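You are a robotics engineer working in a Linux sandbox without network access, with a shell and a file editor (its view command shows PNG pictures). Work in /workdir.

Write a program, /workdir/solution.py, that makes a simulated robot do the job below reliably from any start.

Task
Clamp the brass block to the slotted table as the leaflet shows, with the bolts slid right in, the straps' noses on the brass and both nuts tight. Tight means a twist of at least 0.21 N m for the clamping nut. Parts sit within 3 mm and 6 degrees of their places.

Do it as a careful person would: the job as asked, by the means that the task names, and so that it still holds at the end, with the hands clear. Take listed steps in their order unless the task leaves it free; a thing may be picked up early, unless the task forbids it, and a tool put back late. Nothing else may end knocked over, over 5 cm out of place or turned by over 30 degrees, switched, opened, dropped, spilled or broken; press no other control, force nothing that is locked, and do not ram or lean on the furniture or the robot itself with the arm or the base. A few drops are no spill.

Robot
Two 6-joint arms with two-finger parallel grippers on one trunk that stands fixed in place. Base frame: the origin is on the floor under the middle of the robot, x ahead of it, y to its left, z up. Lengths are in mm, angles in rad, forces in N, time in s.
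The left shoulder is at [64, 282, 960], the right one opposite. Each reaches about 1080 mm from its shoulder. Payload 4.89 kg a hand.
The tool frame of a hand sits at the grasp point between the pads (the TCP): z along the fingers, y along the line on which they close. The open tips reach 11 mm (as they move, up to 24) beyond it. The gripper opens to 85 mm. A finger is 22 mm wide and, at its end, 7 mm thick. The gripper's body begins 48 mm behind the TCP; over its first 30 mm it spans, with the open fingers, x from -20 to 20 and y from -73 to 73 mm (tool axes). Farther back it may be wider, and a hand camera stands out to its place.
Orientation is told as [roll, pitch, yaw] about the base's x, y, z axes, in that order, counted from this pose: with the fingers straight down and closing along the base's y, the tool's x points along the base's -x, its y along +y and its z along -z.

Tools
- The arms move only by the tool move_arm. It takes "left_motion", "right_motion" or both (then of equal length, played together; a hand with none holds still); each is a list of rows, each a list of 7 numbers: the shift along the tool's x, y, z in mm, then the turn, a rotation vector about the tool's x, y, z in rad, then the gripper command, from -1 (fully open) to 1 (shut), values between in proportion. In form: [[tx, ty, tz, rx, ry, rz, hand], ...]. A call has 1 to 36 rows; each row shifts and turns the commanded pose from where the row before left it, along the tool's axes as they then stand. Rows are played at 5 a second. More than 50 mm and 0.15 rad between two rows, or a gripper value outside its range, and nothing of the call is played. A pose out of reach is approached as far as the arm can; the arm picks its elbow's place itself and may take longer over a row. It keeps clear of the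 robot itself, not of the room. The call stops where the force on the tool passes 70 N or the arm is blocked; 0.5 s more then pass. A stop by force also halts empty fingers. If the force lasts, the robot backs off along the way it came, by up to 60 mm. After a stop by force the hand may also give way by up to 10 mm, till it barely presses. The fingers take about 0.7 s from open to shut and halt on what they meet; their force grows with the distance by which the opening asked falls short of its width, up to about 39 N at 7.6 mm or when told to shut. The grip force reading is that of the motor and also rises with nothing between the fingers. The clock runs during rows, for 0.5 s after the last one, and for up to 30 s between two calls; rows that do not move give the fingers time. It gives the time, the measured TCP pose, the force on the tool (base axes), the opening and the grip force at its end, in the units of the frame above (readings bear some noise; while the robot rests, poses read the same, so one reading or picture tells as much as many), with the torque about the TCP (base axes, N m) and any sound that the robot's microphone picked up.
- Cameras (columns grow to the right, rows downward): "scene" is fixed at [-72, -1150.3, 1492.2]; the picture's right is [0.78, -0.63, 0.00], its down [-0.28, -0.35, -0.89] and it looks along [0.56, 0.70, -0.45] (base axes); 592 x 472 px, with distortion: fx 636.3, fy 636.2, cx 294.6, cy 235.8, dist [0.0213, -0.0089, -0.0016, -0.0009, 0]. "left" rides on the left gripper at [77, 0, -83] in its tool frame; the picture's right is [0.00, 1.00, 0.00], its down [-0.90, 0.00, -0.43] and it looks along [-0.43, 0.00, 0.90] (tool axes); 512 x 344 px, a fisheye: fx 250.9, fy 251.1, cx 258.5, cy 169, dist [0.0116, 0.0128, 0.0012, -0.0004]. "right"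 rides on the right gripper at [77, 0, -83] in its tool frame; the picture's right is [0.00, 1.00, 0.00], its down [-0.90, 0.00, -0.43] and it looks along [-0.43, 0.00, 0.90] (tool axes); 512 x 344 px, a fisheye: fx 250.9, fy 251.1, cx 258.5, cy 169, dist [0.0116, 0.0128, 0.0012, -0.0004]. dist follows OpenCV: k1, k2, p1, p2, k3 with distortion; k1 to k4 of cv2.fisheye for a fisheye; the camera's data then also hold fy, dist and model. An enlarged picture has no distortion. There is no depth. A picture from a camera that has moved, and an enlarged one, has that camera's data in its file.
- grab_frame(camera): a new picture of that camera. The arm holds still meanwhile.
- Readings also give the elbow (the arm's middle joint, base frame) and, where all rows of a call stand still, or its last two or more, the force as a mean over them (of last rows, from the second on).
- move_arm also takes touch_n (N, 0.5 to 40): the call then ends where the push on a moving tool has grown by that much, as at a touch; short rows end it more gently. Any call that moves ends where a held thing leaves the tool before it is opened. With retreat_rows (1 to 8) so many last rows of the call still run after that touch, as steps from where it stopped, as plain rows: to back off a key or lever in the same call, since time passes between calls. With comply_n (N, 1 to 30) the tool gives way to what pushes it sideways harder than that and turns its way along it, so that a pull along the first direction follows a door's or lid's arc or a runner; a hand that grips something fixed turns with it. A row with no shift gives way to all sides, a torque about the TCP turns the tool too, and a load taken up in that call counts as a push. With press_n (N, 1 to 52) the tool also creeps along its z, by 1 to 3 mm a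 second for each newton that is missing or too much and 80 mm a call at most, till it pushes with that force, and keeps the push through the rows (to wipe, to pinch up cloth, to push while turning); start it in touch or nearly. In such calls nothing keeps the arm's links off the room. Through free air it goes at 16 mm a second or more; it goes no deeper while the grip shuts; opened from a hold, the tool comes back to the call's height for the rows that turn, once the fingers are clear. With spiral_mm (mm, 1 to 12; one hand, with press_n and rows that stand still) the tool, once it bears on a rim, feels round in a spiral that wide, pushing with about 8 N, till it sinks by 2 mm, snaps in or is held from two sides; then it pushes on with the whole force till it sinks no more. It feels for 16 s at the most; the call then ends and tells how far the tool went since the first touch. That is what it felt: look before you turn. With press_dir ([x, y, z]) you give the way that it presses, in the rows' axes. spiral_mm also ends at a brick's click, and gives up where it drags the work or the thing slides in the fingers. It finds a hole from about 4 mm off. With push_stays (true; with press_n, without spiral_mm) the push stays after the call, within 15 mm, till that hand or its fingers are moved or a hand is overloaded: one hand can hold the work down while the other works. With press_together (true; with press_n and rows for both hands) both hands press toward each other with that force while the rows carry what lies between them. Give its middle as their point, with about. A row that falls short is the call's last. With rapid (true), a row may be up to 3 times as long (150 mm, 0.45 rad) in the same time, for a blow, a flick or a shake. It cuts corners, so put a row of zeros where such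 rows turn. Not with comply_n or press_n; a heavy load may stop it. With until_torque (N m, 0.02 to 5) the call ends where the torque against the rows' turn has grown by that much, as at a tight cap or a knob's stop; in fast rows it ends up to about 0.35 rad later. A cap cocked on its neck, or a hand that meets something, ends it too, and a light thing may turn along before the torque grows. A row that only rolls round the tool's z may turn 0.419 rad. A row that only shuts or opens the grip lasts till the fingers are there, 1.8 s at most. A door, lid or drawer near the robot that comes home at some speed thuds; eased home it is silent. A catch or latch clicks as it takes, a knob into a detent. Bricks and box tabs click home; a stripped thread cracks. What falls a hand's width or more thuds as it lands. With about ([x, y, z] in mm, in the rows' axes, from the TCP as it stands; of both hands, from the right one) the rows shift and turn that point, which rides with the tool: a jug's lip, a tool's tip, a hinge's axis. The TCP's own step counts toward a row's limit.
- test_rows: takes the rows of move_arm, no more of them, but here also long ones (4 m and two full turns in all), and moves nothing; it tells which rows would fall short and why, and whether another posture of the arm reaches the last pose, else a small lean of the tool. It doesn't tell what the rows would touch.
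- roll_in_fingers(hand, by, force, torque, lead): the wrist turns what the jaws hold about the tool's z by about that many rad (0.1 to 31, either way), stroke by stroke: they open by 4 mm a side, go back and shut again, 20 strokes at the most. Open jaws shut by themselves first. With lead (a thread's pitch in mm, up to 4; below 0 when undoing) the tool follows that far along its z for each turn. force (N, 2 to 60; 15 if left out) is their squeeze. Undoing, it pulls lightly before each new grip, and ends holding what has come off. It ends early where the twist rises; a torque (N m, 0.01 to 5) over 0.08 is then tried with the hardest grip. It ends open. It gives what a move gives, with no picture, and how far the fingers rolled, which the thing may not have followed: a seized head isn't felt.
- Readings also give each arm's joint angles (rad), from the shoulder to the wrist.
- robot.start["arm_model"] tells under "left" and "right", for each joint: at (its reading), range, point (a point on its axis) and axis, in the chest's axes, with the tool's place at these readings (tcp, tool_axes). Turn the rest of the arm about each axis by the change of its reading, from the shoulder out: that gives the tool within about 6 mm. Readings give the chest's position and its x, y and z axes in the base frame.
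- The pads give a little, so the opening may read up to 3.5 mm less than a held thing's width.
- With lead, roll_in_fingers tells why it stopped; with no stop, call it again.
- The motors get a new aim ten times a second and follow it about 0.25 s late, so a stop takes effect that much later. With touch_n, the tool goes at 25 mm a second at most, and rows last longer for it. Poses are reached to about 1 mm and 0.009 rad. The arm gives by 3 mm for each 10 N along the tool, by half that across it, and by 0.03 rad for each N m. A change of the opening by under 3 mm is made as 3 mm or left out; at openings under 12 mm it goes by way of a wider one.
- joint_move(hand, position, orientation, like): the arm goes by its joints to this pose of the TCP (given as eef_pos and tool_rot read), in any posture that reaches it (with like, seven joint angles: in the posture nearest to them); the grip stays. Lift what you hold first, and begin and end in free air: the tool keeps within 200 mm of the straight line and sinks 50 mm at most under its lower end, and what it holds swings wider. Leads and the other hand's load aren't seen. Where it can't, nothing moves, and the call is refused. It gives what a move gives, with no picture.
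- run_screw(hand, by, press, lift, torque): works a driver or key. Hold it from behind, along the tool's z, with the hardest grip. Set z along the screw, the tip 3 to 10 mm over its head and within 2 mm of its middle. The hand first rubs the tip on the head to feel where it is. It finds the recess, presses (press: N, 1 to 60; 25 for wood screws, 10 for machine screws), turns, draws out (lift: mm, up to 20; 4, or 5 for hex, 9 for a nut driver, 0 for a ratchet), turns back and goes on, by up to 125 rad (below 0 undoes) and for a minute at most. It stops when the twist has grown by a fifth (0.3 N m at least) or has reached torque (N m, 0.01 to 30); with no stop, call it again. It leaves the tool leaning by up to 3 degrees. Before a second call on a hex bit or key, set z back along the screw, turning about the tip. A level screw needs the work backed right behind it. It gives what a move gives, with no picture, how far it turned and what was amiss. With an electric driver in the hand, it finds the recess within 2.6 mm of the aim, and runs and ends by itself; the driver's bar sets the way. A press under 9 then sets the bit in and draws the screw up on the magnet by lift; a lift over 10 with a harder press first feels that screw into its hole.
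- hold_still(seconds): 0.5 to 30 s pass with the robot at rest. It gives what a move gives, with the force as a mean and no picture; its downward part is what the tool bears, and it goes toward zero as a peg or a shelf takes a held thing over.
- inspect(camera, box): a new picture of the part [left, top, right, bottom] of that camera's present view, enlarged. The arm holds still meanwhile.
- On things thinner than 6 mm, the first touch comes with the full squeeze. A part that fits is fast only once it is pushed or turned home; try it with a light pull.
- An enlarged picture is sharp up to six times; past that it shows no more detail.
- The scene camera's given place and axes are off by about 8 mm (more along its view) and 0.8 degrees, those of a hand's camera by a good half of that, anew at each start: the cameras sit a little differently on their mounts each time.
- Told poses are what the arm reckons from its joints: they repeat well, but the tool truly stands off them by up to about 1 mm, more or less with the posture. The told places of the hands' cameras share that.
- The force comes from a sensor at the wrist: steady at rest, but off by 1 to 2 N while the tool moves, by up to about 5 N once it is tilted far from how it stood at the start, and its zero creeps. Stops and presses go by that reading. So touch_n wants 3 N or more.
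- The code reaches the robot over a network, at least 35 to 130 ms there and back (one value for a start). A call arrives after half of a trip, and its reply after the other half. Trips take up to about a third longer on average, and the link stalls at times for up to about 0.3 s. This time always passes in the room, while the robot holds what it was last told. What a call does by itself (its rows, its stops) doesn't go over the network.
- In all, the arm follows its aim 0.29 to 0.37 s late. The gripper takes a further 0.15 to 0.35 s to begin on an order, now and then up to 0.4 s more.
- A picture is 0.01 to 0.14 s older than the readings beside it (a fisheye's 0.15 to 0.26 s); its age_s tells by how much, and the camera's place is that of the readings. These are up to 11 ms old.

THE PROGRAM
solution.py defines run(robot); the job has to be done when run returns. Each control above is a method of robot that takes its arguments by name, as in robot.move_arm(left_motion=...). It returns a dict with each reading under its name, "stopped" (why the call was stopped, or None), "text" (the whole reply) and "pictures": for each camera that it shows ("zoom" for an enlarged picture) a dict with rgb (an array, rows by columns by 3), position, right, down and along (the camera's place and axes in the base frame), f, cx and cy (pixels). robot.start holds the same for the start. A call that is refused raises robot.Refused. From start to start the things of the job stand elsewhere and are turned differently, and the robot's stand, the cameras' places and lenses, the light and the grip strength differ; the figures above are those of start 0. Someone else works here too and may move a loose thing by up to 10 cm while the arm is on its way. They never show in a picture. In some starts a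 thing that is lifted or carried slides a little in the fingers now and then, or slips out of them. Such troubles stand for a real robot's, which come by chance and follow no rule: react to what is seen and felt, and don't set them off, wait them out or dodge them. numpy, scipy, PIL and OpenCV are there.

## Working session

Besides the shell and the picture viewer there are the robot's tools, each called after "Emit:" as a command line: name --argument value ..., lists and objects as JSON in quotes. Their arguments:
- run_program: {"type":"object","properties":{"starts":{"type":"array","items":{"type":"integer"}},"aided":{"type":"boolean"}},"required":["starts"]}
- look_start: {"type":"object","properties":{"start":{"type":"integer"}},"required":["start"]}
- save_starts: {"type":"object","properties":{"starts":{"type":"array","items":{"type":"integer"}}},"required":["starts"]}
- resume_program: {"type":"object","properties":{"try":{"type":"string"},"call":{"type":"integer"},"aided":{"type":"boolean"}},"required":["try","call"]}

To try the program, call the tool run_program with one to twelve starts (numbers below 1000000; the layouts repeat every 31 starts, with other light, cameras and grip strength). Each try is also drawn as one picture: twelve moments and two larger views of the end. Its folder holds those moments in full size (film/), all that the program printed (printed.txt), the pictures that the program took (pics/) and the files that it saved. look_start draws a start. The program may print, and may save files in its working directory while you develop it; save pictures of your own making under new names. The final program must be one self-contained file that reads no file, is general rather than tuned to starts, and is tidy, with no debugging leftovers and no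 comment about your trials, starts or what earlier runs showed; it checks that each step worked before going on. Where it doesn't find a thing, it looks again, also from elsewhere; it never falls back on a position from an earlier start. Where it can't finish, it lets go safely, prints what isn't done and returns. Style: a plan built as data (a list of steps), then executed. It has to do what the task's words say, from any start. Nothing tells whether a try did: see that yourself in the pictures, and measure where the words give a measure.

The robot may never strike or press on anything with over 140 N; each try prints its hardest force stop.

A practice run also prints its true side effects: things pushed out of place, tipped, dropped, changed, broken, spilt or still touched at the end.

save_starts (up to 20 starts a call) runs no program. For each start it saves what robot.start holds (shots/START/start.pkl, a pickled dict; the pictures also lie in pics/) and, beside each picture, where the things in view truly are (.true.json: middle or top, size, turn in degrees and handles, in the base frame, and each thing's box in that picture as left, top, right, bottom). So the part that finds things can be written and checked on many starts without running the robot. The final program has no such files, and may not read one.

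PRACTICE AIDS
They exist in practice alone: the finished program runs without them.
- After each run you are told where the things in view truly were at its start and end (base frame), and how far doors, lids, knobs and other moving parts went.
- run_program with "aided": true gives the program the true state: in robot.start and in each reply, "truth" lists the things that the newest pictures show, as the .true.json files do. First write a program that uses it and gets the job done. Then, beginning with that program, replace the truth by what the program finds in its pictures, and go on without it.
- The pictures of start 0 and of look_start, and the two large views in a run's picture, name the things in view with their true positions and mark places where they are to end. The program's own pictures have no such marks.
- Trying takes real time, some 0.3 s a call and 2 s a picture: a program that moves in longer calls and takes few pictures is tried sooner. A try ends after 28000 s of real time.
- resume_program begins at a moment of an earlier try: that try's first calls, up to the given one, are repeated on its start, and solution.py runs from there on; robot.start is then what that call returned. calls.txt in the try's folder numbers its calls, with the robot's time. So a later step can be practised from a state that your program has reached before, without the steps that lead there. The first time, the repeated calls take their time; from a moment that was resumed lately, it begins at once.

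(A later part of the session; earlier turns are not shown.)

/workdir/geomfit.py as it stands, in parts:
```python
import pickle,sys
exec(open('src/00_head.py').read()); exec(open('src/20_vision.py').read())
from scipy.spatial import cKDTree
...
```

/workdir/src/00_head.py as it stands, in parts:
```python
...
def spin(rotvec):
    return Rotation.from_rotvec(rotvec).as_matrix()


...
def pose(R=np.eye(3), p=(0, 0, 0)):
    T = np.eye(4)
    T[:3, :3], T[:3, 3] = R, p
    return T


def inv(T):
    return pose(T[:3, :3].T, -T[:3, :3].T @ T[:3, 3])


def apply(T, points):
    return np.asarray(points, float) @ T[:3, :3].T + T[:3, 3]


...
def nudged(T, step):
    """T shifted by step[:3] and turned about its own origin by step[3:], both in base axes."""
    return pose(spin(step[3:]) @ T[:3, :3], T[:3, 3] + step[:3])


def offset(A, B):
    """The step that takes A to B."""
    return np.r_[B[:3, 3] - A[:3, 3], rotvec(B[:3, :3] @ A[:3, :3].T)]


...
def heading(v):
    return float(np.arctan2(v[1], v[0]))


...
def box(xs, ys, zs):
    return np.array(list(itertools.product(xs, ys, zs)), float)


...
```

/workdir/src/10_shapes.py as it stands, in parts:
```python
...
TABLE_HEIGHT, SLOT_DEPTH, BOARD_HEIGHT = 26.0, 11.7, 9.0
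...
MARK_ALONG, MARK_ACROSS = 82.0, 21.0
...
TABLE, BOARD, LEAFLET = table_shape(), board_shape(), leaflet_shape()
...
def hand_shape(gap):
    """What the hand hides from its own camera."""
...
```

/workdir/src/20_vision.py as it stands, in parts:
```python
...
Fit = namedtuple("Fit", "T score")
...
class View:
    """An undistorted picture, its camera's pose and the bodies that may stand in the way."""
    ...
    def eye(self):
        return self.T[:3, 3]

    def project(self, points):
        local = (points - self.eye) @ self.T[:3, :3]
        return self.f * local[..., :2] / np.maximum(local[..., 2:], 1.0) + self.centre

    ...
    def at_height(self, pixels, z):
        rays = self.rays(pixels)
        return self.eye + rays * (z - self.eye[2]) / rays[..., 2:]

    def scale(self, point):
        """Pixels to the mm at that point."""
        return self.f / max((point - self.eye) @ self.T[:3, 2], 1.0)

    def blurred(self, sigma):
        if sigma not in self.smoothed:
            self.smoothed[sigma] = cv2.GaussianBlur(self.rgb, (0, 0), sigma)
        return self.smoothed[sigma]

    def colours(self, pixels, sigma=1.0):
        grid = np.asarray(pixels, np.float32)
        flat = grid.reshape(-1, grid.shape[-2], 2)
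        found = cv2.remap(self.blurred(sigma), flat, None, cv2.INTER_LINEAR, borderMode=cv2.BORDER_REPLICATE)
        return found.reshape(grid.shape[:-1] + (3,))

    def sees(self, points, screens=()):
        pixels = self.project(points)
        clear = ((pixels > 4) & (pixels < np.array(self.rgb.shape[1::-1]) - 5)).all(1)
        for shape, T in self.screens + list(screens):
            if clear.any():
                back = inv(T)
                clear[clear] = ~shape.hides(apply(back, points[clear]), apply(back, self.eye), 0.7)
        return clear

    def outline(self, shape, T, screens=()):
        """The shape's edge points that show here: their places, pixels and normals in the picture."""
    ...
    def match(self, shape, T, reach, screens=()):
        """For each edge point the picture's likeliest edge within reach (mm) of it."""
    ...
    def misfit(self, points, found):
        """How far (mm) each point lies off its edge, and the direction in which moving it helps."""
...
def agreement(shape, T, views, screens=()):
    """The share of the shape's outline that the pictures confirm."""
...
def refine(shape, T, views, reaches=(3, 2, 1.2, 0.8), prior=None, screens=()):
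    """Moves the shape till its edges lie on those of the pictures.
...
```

View /workdir/tmp/sv.png

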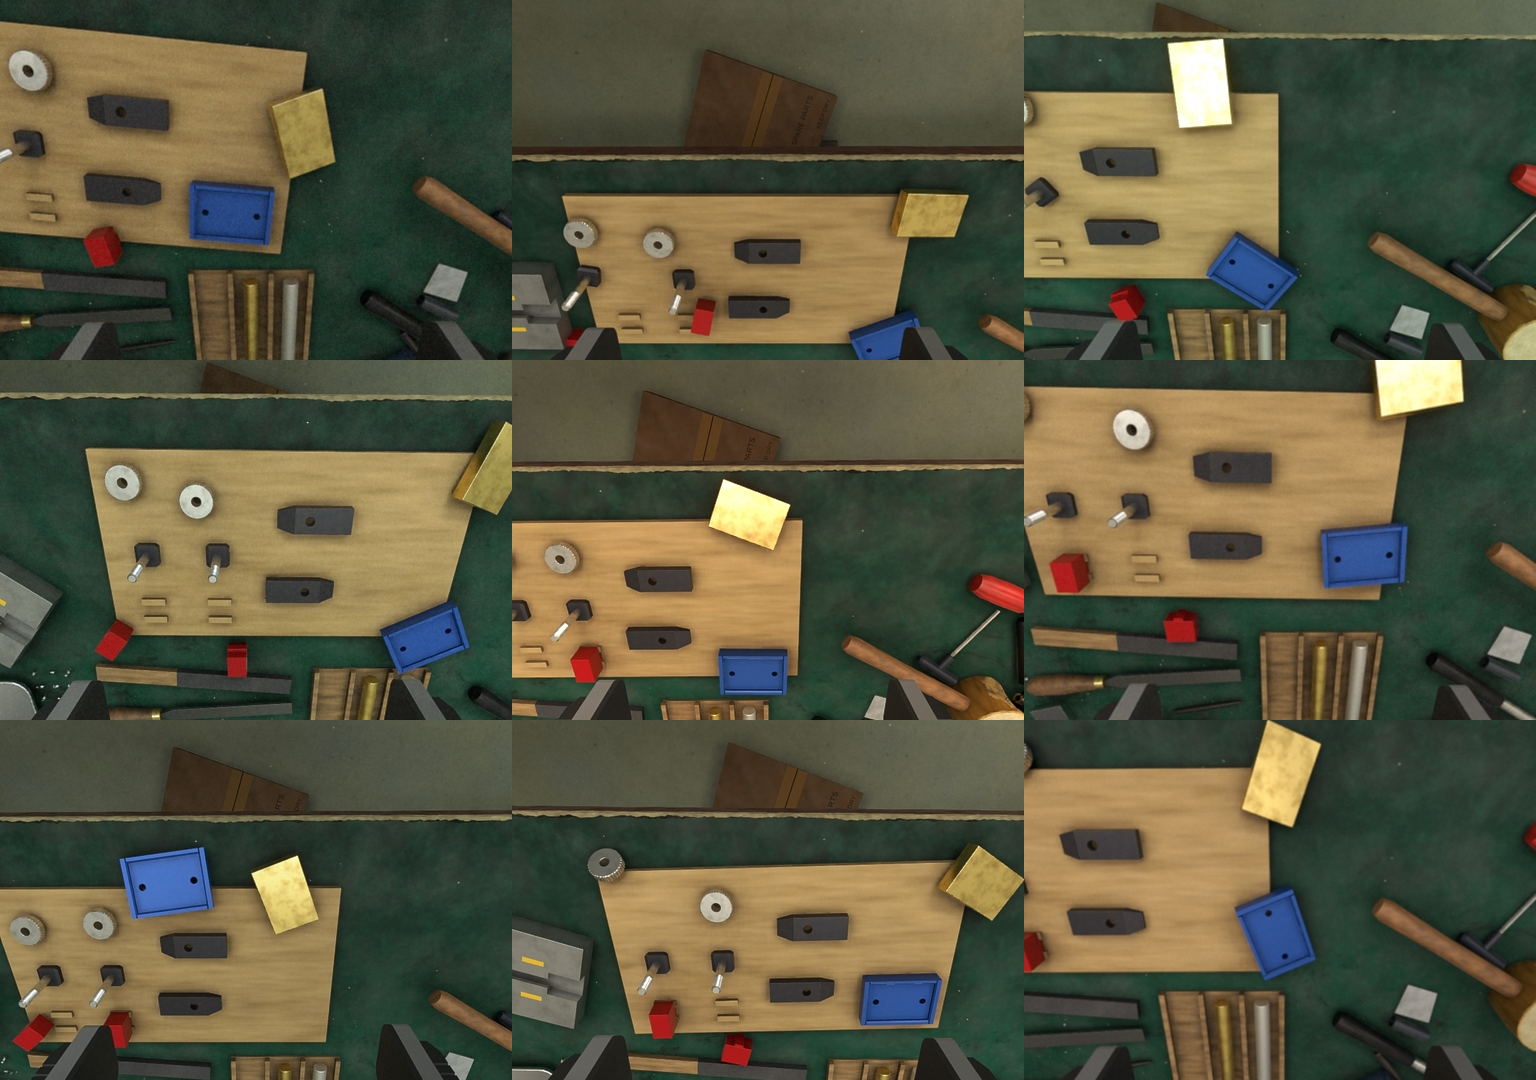

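```bash
cd /workdir && cat > tru.py <<'E'
import json,glob,numpy as np
def truth(s):
    out={}
    for f in glob.glob(f'/workdir/shots/{s}/pics/*.true.json'):
        for t in json.load(open(f))['things']:
            c=t.get('centre') or t.get('top') 
            out[(t['name'],tuple(c) if c else None)]=t
    return list(out.values())
E
python3 - <<'E'
import sys; sys.path.insert(0,'/workdir')
from tru import *
import collections
names=collections.Counter()
for s in range(20):
    for t in truth(s): names[t['name']]+=1
print(names)
for s in range(20):
    print(s,[(t['centre'],t['yaw'],t['tilt'],t['foot_top_z']) for t in truth(s) if t['name']=='heel block'])
E
cat gf2.py; sed -n 1,200p geomfit.py | grep -n "def " 
```

```text
Counter({'slot bolt': 40, 'heel block': 40, 'strap clamp': 40, 'clamping nut': 40, 'slotted table': 20, 'nest plate': 20, 'brass block': 20, 'clamp set board': 16, 'large screwdriver': 10, 'leaflet': 6, 'digital scale tare button': 6, 't-handle key': 4, 'brass bar': 2, 'aluminium bar': 2, 'small screwdriver': 1, 'tailstock handwheel': 1, 'sheet offcut': 1, 'wooden mallet': 1})
0 [([884.0, 136.0, 803.0], 81.0, 0, [789.0, 818.0]), ([866.0, 15.0, 805.0], -90.0, 0, [790.0, 819.0])]
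1 [([916.0, 122.0, 803.0], 118.0, 0, [789.0, 818.0]), ([877.0, -45.0, 796.0], 5.0, 21, [777.0, 814.0])]
2 [([838.0, 6.0, 803.0], -81.0, 0, [789.0, 818.0]), ([842.0, -131.0, 796.0], -44.0, 19, [777.0, 815.0])]
3 [([922.0, 93.0, 804.0], 77.0, 8, [787.0, 820.0]), ([975.0, -54.0, 790.0], -102.0, 90, [780.0, 800.0])]
4 [([964.0, -55.0, 790.0], 4.0, 90, [780.0, 800.0]), ([929.0, -149.0, 804.0], 36.0, 17, [786.0, 822.0])]
5 [([910.0, -8.0, 795.0], 109.0, 90, [780.0, 810.0]), ([899.0, -171.0, 796.0], 132.0, 22, [777.0, 815.0])]
6 [([905.0, 145.0, 795.0], -90.0, 90, [780.0, 810.0]), ([875.0, 21.0, 803.0], 50.0, 0, [789.0, 818.0])]
7 [([905.0, -35.0, 805.0], -90.0, 0, [790.0, 819.0]), ([872.0, -169.0, 795.0], 12.0, 90, [780.0, 810.0])]
8 [([852.0, 73.0, 805.0], -90.0, 0, [790.0, 819.0]), ([852.0, 7.0, 805.0], -90.0, 0, [790.0, 819.0])]
9 [([894.0, -38.0, 805.0], -88.0, 0, [790.0, 819.0]), ([902.0, -136.0, 803.0], 17.0, 0, [789.0, 818.0])]
10 [([864.0, 95.0, 790.0], -7.0, 90, [780.0, 800.0]), ([789.0, -24.0, 804.0], -53.0, 10, [787.0, 820.0])]
11 [([866.0, 49.0, 790.0], -178.0, 90, [780.0, 800.0]), ([799.0, -44.0, 805.0], -91.0, 0, [790.0, 819.0])]
12 [([898.0, 49.0, 805.0], -93.0, 0, [790.0, 819.0]), ([891.0, -56.0, 803.0], -3.0, 0, [789.0, 818.0])]
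13 [([920.0, 11.0, 805.0], -90.0, 0, [790.0, 819.0]), ([925.0, -84.0, 803.0], 40.0, 0, [789.0, 818.0])]
14 [([913.0, 121.0, 803.0], -70.0, 0, [789.0, 818.0]), ([905.0, -34.0, 803.0], 63.0, 0, [789.0, 818.0])]
15 [([957.0, 123.0, 790.0], 143.0, 90, [780.0, 800.0]), ([905.0, 49.0, 805.0], -88.0, 0, [790.0, 819.0])]
16 [([835.0, 114.0, 803.0], -18.0, 0, [789.0, 818.0]), ([803.0, 24.0, 805.0], -94.0, 0, [790.0, 819.0])]
17 [([949.0, 126.0, 796.0], 134.0, 23, [777.0, 815.0]), ([904.0, -32.0, 803.0], -19.0, 0, [789.0, 818.0])]
18 [([958.0, -22.0, 790.0], -2.0, 90, [780.0, 800.0]), ([915.0, -160.0, 790.0], -123.0, 90, [780.0, 800.0])]
19 [([820.0, -82.0, 805.0], -90.0, 0, [790.0, 819.0]), ([816.0, -179.0, 803.0], 22.0, 0, [789.0, 818.0])]
from geomfit import *
np.set_printoptions(precision=2,suppress=True,linewidth=200)
L=pickle.load(open('runs/005_start0/log.pkl','rb'))[14:38]
V=mk(L,'tool')
G=[dict(build=plate,d=dict(L=38,W=27,B=11,H=15,il=32.6,iw=22.6,ih=13.5,r=3.4,px=24),T=pose(rz(127),(797,267,789)),fixed=['ih']),
dict(build=strap,d=dict(tail=38,sh=14,nose=29,W=12,H=10,nw=8,nh=4,r=4.6),T=pose(rz(-90),(772,165.5,789)),fixed=[]),
dict(build=nut,d=dict(R=14.4,c=1,H=5,r=4.3),T=pose(rz(0),(692,110,788)),fixed=[]),
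dict(build=heel,d=dict(L=10,W=15,H=25,tl=8,tw=5,th=4),T=pose(rz(-90),(866,15,794)),fixed=['th']),
dict(build=bolt,d=dict(a=8,W=10.7,H=7.5,L=11,b=8.7,h0=0,h1=6,r=4,T=59,c=1.5,tr=2.7),T=pose(rz(-90),(807,81,789)),fixed=['h0']),
dict(build=brass,d=dict(L=32,W=22,H=7),T=pose(spin([0,-.21,0]),(704,296,794)),fixed=['L'])]
for i,g in enumerate(G): g['views']=V[4*i:4*i+4]
C=bundle([G[1],G[3],G[5]],pose(spin(np.radians([.52,.07,-.59])),(3.41,-1.94,-8.6)),[2,2],nuis=(.1,.0003),fitd=False)
C=bundle(G,C,[2,1.5],nuis=(.1,.0003),fitd=False)
C=bundle(G,C,[1.5,1,1,1,.8,.8,.6,.6,.6])
print('C',C[:3,3],np.degrees(rotvec(C[:3,:3])))
for g in G: print(g['build'].__name__,g['T'][:3,3],np.degrees(g['T'][:2,2]),np.degrees(heading(g['T'][:3,0])).round(1),{k:round(float(v),2) for k,v in g['d'].items()},np.array([v.res for v in g['views']]))
def ov(k,i):
    g=G[k];v=g['views'][i];sh=g['build'](g['d']);c=v.project(apply(g['T'],sh.middle)[None])[0];r=int(min(250,sh.radius*v.scale(g['T'][:3,3])*1.05))
    im=overlay(v,sh,g['T']); return cv2.resize(cv2.getRectSubPix(im,(2*r,2*r),(float(c[0]),float(c[1]))),(520,520),interpolation=cv2.INTER_CUBIC)
ims=[ov(*a) for a in ((0,1),(0,0),(2,1))]
cv2.imwrite('tmp/m.png',np.hstack(ims)[...,::-1])
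5:def table(d):
19:def plate(d):
28:def brass(d):
30:def heel(d):
33:def strap(d):
36:def nut(d):
39:def bolt(d):
44:def fingers(g):
49:def tool(h,st): return pose(Rotation.from_euler('xyz',st[h+'_tool_rot']).as_matrix()@R0,st[h+'_eef_pos'])
50:def camT(h,p,st,mode):
53:def overlay(v,sh,T,im=None,col=(0,255,0)):
57:def bundle(groups,C,reaches,fitC=True,nuis=(.3,.001),fitd=True):
90:def mk(L,mode):
95:def rz(a): return spin(Z*np.radians(a))
```

```bash
cd /workdir && cat > off.py <<'E'
"""offline helpers"""
import pickle,sys,time,glob
import numpy as np,cv2
np.set_printoptions(precision=2,suppress=True,linewidth=200)
src=''.join(open(f).read() for f in sorted(glob.glob('/workdir/src/[0-8]*.py')))
open('/workdir/tmp/lib.py','w').write(src)
sys.path.insert(0,'/workdir/tmp')
from lib import *
from tru import truth
def load(path):
    out=[]
    for side,rgb,f,c,T,tool,gap in pickle.load(open(path,'rb')):
        v=View(dict(rgb=rgb,f=f,cx=c[0],cy=c[1]),T,[(hand_shape(gap),tool)]); v.side=side; out.append(v)
    return out
def draw(v,items,im=None):
    im=np.clip(v.rgb,0,255).astype(np.uint8).copy() if im is None else im
    for sh,T in items:
        _,px,_=v.outline(sh,T)
        for p in np.rint(px).astype(int): im[p[1],p[0]]=(0,255,255)
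    return im
def crop(v,sh,T,size=300,pad=1.25,items=None):
    c=v.project(apply(T,sh.middle)[None])[0]; r=sh.radius*v.scale(T[:3,3])*pad; k=size/(2*r)
    M=np.array([[k,0,size/2-k*c[0]],[0,k,size/2-k*c[1]]])
    im=cv2.warpAffine(np.clip(v.rgb,0,255).astype(np.uint8),M,(size,size),flags=cv2.INTER_CUBIC)
    for s2,T2 in (items or [(sh,T)]):
        _,px,_=v.outline(s2,T2)
        for p in np.rint(px*k+M[:,2]).astype(int):
            if 0<=p[0]<size and 0<=p[1]<size: im[p[1],p[0]]=(0,255,255)
    return im
def save(name,ims,cols):
    ims=list(ims)
    while len(ims)%cols: ims.append(np.zeros_like(ims[0]))
    cv2.imwrite('/workdir/tmp/'+name,np.vstack([np.hstack(ims[k:k+cols]) for k in range(0,len(ims),cols)])[...,::-1])
E
cat > t1.py <<'E'
from off import *
def st(v,P):
    P=np.array(P,float).reshape(-1,3); ok=v.sees(P)
    if not ok.any(): return None
    c=np.median(v.colours(v.project(P[ok])[None])[0],axis=0)+4
    return np.array([np.log(c[0]/c[1]),np.log(c[2]/c[1]),c[1]-4])
for s in (0,2,3,5,6,7,11,13,15,19):
    V=load(f'runs/007_start{s}/log.pkl'); tr=truth(s)
    tb=[t for t in tr if t['name']=='slotted table'][0]
    stp=[t for t in tr if t['name']=='strap clamp']
    mid=(np.array(stp[0]['centre'])+stp[1]['centre'])/2; mid[2]=789
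    g=box(np.linspace(-12,12,5),np.linspace(-30,30,7),(0,))
    T=pose(spin(Z*np.radians(tb['yaw'])),tb['centre'][:2]+[806])
    top=apply(T,box(np.linspace(-100,100,21),(-35,35),(0,)))
    print(s,'wood',[st(v,mid+g-[0,60,0]) for v in V[2:5]],'steel',[st(v,top) for v in V[1:4]])
E
python3 t1.py | sed 's/array//g'
```

```text
0 wood [([  0.17,  -0.45, 136.87], dtype=float32), ([  0.16,  -0.43, 151.65], dtype=float32), ([  0.16,  -0.43, 164.65], dtype=float32)] steel [([ -0.01,  -0.08, 134.83], dtype=float32), ([ -0.01,  -0.08, 132.77], dtype=float32), ([ -0.01,  -0.09, 139.64], dtype=float32)]
2 wood [([ 0.22, -0.47, 90.47], dtype=float32), ([  0.2 ,  -0.46, 113.4 ], dtype=float32), ([  0.19,  -0.47, 114.56], dtype=float32)] steel [([  0.02,  -0.13, 103.49], dtype=float32), ([ 0.03, -0.13, 91.86], dtype=float32), ([  0.  ,  -0.1 , 101.93], dtype=float32)]
3 wood [([  0.18,  -0.43, 133.53], dtype=float32), ([  0.22,  -0.47, 131.97], dtype=float32), ([  0.22,  -0.48, 115.58], dtype=float32)] steel [([ -0.02,  -0.09, 123.54], dtype=float32), ([ -0.02,  -0.09, 112.64], dtype=float32), ([  0.03,  -0.12, 118.7 ], dtype=float32)]
5 wood [([  0.25,  -0.49, 114.77], dtype=float32), ([  0.13,  -0.48, 142.25], dtype=float32), ([  0.13,  -0.47, 140.53], dtype=float32)] steel [([  0.06,  -0.15, 127.39], dtype=float32), ([  0.06,  -0.15, 121.34], dtype=float32), None]
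6 wood [([  0.27,  -0.51, 108.06], dtype=float32), ([  0.15,  -0.43, 141.99], dtype=float32), ([  0.15,  -0.43, 137.61], dtype=float32)] steel [([  0.08,  -0.17, 122.7 ], dtype=float32), ([  0.08,  -0.17, 124.57], dtype=float32), ([ -0.03,  -0.1 , 139.51], dtype=float32)]
7 wood [([  0.2 ,  -0.48, 135.51], dtype=float32), ([  0.26,  -0.5 , 131.37], dtype=float32), ([  0.25,  -0.49, 142.53], dtype=float32)] steel [([  0.01,  -0.12, 115.34], dtype=float32), ([  0.01,  -0.12, 126.05], dtype=float32), None]
11 wood [([  0.14,  -0.36, 116.05], dtype=float32), ([  0.23,  -0.44, 120.16], dtype=float32), ([  0.2 ,  -0.45, 131.6 ], dtype=float32)] steel [([ -0.07,  -0.04, 124.05], dtype=float32), ([ -0.08,  -0.04, 126.17], dtype=float32), ([  0.04,  -0.1 , 122.31], dtype=float32)]
13 wood [([  0.17,  -0.44, 138.03], dtype=float32), ([  0.19,  -0.44, 117.01], dtype=float32), ([  0.18,  -0.45, 117.46], dtype=float32)] steel [([ -0.02,  -0.08, 118.85], dtype=float32), ([ -0.02,  -0.08, 119.51], dtype=float32), ([ -0.02,  -0.08, 119.43], dtype=float32)]
15 wood [([  0.17,  -0.44, 117.21], dtype=float32), ([  0.22,  -0.46, 130.26], dtype=float32), ([  0.22,  -0.46, 126.06], dtype=float32)] steel [([ -0.02,  -0.09, 129.62], dtype=float32), ([ -0.02,  -0.09, 116.41], dtype=float32), ([  0.02,  -0.11, 128.96], dtype=float32)]
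19 wood [([  0.2 ,  -0.43, 125.93], dtype=float32), ([  0.23,  -0.43, 140.29], dtype=float32), ([  0.22,  -0.44, 143.21], dtype=float32)] steel [([  0.01,  -0.07, 145.22], dtype=float32), ([  0.02,  -0.08, 134.24], dtype=float32), None]
```

```bash
cd /workdir && python3 - <<'E'
s=open('src/20_vision.py').read()
s=s.replace('''    def sees(self, points, screens=()):''','''    def cover(self, bodies):
        """The pixels on which these bodies show."""
        mask = np.zeros(self.rgb.shape[:2], np.uint8)
        for shape, T in bodies:
            for solid in shape.solids:
                corners = np.clip(self.project(apply(T, solid.corners)), -30000, 30000)
                cv2.fillConvexPoly(mask, cv2.convexHull(np.rint(corners).astype(np.int32)), 1)
        return mask > 0

    def sees(self, points, screens=()):''')
s+='''def calibrate(shape, T, views, reaches=(7, 5, 3, 2, 1.5, 1, 1, 0.8)):
    """Corrects the views of one hand camera, which all show the shape; gives the correction and the fit."""
    stiffness = 1 / np.array([30, 30, 30, 0.3, 0.3, 0.3, 6, 6, 8, 0.012, 0.012, 0.012]) ** 2
    correction = np.eye(4)
    for reach in reaches:
        back = inv(T)
        matched = [(view, view.match(shape, T, reach)) for view in views]
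        matched = [(view, found, apply(back, found.points)) for view, found in matched if found]
        for width in (1.0, 0.5, 0.3):
            H, b = np.diag(stiffness), stiffness * np.r_[np.zeros(6), offset(correction, np.eye(4))]
            for view, found, own in matched:
                points, axes = apply(T, own), view.T[:3, :3]
                miss, gradient = view.misfit(points, found)
                J = np.c_[gradient, np.cross(points - T[:3, 3], gradient),
                          -gradient @ axes, -np.cross(points - view.eye, gradient) @ axes]
                weights = found.weights / (1 + (miss / (width * reach)) ** 2) ** 2 / (1 + 0.3 * reach) ** 2
                H, b = H + J.T @ (J * weights[:, None]), b + J.T @ (weights * miss)
            step = np.linalg.solve(H, b)
            T, change = nudged(T, step[:6]), pose(spin(step[9:]), step[6:9])
            correction = correction @ change
            for view in views:
                view.T = view.T @ change
    return correction, Fit(T, agreement(shape, T, views))


'''
open('src/20_vision.py','w').write(s)
E
cat > src/25_finding.py <<'E'
# ------------------------------------------------------------------ finding things

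CELL = 2.0
GRID = np.stack(np.meshgrid(np.arange(520, 1080, CELL), np.arange(-640, 560, CELL), indexing="ij"), -1)


def ramp(value, zero, one):
    return np.clip((value - zero) / (one - zero), 0, 1)


def likeness(rgb, colour):
    """How much these pixels look like the named colour, from 0 to 1."""
    r, g, b = np.moveaxis(np.log(rgb + 4), -1, 0)
    warm, cold, light = r - g, b - g, rgb[..., 1]
    grey = ramp(np.abs(warm), 0.24, 0.14) * ramp(np.abs(cold + 0.03), 0.3, 0.2)
    tests = {
        "red": lambda: ramp(warm, 0.5, 0.8) * ramp(cold, -0.45, -0.3),
        "blue": lambda: ramp(cold, 0.25, 0.45) * ramp(warm, -0.25, -0.45),
        "black": lambda: ramp(np.abs(warm), 0.3, 0.18) * ramp(cold, -0.22, -0.12) * ramp(light, 105, 80),
        "steel": lambda: grey * ramp(light, 45, 65),
        "paper": lambda: grey * ramp(light, 80, 105),
        "wood": lambda: ramp(warm, 0.02, 0.08) * ramp(warm, 0.45, 0.35) * ramp(cold, -0.25, -0.33) * ramp(light, 50, 70),
        "yellow": lambda: ramp(cold, -0.45, -0.7) * ramp(np.abs(warm - 0.13), 0.3, 0.2) * ramp(light, 60, 90),
        "brass": lambda: np.maximum(ramp(cold, -0.2, -0.35) * ramp(np.abs(warm - 0.1), 0.26, 0.18), ramp(light, 200, 230)),
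        "mat": lambda: ramp(warm, -0.12, -0.25) * ramp(cold, 0.2, 0.1) * ramp(light, 125, 105),
    }
    return tests[colour]()


def overhead(views, fields, z, bodies=()):
    """The mean of the views' fields as if all lay at height z, on GRID, and where any view tells of it."""
    points = np.concatenate([GRID, np.full(GRID.shape[:2] + (1,), z)], -1)
    total, count = np.zeros((2,) + GRID.shape[:2], np.float32)
    for view, field in zip(views, fields):
        clear = (~view.cover(view.screens + list(bodies))).astype(np.float32)
        pixels = np.clip(view.project(points), -5, 5000).astype(np.float32)
        total += cv2.remap(field.astype(np.float32) * clear, pixels, None, cv2.INTER_LINEAR)
        count += cv2.remap(clear, pixels, None, cv2.INTER_LINEAR)
    return total / np.maximum(count, 0.5), count > 0.5


def coloured(views, colour):
    return [likeness(view.blurred(1.0), colour) for view in views]


def lying_flat(T, spread=20.0):
    return T, np.eye(3), (spread, spread, spread, 1e-3, 1e-3, 0.3)


def find_table(views):
    """Tries each pair of yellow marks on steel as the pair at one end of the slot."""
    fits = []
    for view in views:
        steel = cv2.blur(likeness(view.blurred(1.0), "steel"), (41, 41))
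        _, _, stats, middles = cv2.connectedComponentsWithStats((coloured([view], "yellow")[0] > 0.5).astype(np.uint8))
        marks = [m for m, area in zip(middles, stats[:, 4]) if 25 < area < 900 and steel[int(m[1]), int(m[0])] > 0.5]
        for pair in itertools.permutations(marks, 2):
            a, b = view.at_height(pair, view.eye[2] - 1.0) - view.eye
            depth = 2 * MARK_ACROSS / np.linalg.norm(a - b)
            if 200 < depth < 600:
                R = spin(Z * (heading(a - b) - np.pi / 2))
                T = pose(R, view.eye + (a + b) / 2 * depth - MARK_ALONG * R[:, 0])
                fits.append(refine(TABLE, T, [view], (10, 6, 4, 2), lying_flat(T)))
    best = max(fits, key=lambda fit: fit.score, default=None)
    return best and refine(TABLE, best.T, views, (6, 4, 2), lying_flat(best.T))


def find_board(views, bench):
    """Slides the board's outline over a map of the wood."""
    wood, seen = overhead(views, coloured(views, "wood"), bench + BOARD_HEIGHT)
    field = np.where(seen, wood - 0.4, 0).astype(np.float32)
    cells = (np.indices((201, 201)).transpose(1, 2, 0) - 100) * CELL
    places = []
    for yaw in np.radians(np.arange(0, 180, 3)):
        inside = (np.abs(cells @ spin(Z * yaw)[:2, :2]) < BOARD.corners.max(0)[:2]).all(-1)
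        merit = cv2.filter2D(field, -1, inside.astype(np.float32), borderType=cv2.BORDER_CONSTANT)
        places.append((merit.max(), yaw, GRID.reshape(-1, 2)[merit.argmax()]))
    _, yaw, middle = max(places, key=lambda place: place[0])
    poses = [pose(spin(Z * a), np.r_[middle, bench + BOARD_HEIGHT]) for a in (yaw, yaw + np.pi)]
    return max((refine(BOARD, T, views, (12, 8, 5, 3, 2), lying_flat(T)) for T in poses), key=lambda fit: fit.score)


def find_leaflet(views, bench, table):
    """Starts from the near corner of the largest patch of paper."""
    paper, _ = overhead(views, coloured(views, "paper"), bench + 3, [(TABLE, table)])
    solid = cv2.morphologyEx((paper > 0.4).astype(np.uint8), cv2.MORPH_CLOSE, np.ones((3, 3), np.uint8))
    solid = cv2.morphologyEx(solid, cv2.MORPH_OPEN, np.ones((9, 9), np.uint8))
    count, labels, stats, _ = cv2.connectedComponentsWithStats(solid)
    if count < 2:
        return None
    cells = GRID[labels == 1 + stats[1:, 4].argmax()]
    corner = cells[(cells @ (-1, 0.3)).argmax()]
    poses = [pose(spin(Z * yaw), np.r_[corner, bench]) for yaw in (-0.1, 0, 0.1)]
    fits = [refine(LEAFLET, T, views, (16, 10, 6, 3, 2), (T, np.eye(3), (30, 30, 0.1, 1e-3, 1e-3, 0.3))) for T in poses]
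    return max(fits, key=lambda fit: fit.score)


E
cat > t2.py <<'E'
from off import *
ims=[];i2=[]
for s in (0,2,3,5,6,7,11,13,15,19):
    V=load(f'runs/007_start{s}/log.pkl'); tr=truth(s); t0=time.time()
    tb=[t for t in tr if t['name']=='slotted table'][0]
    f=find_table(V[:3]); t1=time.time()
    bench=f.T[2,3]-26
    b=find_board(V[3:],bench); t2=time.time()
    l=find_leaflet(V[:3],bench,f.T)
    d=lambda f:(f.T[:3,3].round(1),round(np.degrees(heading(f.T[:3,0])),1),round(f.score,2))
    print(s,*d(f),tb['centre'],tb['yaw'],'|',*d(b),'|',*d(l),'%.1f %.1f %.1f'%(t1-t0,t2-t1,time.time()-t2))
    ims.append(draw(V[0],[(TABLE,f.T),(LEAFLET,l.T)])); i2.append(crop(V[3],BOARD,b.T@pose(p=(90,50,0)),400,.4,[(BOARD,b.T)]))
save('a.png',ims[:6],3); save('b.png',i2[:4],4)
E
python3 t2.py
```

```text
0 [ 800.4 -185.6  805.7] -87.3 0.85 [800.0, -187.0, 797.0] -87.0 | [814.3 140.5 786.6] -90.6 0.76 | [ 703.2 -342.7  779.7] -0.2 0.75 0.3 0.6 0.1
2 [ 777.5 -305.4  811.1] 92.7 0.83 [778.0, -314.0, 797.0] 93.0 | [745.   22.4 793.1] -95.3 0.62 | [ 650.2 -455.8  785.1] 4.1 0.7 0.3 0.6 0.1
3 [ 916.4 -194.9  810.1] -91.0 0.72 [916.0, -195.0, 797.0] -91.0 | [884.7 130.5 788.1] -90.3 0.72 | [ 797.2 -367.2  784.1] -0.3 0.73 0.3 0.5 0.1
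5 [ 774.1 -335.9  809.9] 88.3 0.61 [775.0, -332.0, 797.0] -91.0 | [790.9 -14.2 790.5] -90.2 0.59 | [ 945.9 -306.3  783.9] -1.0 0.37 0.2 0.5 0.1
6 [ 789.8 -155.3  811.2] -129.6 0.78 [791.0, -161.0, 797.0] -130.0 | [789.7 184.3 787.6] -90.4 0.68 | [ 702.7 -309.3  785.2] 0.0 0.56 0.3 0.5 0.1
7 [ 798.3 -355.1  804.3] 94.1 0.81 [805.0, -358.0, 797.0] -86.0 | [852.9  23.2 776.8] -89.6 0.72 | [ 745.1 -512.3  778.3] 4.7 0.73 0.2 0.5 0.1
11 [ 777.7 -231.9  801.6] -86.6 0.8 [780.0, -232.0, 797.0] -86.0 | [744.5  91.2 785.8] -91.2 0.67 | [ 636.  -407.8  775.6] 4.5 0.69 0.3 0.6 0.1
13 [ 873.1 -256.   802.1] -105.8 0.76 [871.0, -256.0, 797.0] -106.0 | [858.9  70.4 779.7] -89.8 0.69 | [ 729.  -408.2  776.1] 2.5 0.64 0.3 0.6 0.1
15 [ 835.5 -149.4  803.4] -108.3 0.73 [832.0, -154.0, 797.0] -108.0 | [836.7 175.  789. ] -88.2 0.66 | [ 757.1 -311.4  777.4] -0.2 0.65 0.3 0.6 0.1
19 [ 712.5 -351.7  798.1] 100.6 0.76 [712.0, -351.0, 797.0] -79.0 | [758.3 -20.7 792.8] -89.7 0.66 | [ 893.5 -303.7  772.1] -0.4 0.33 0.2 0.6 0.1
```

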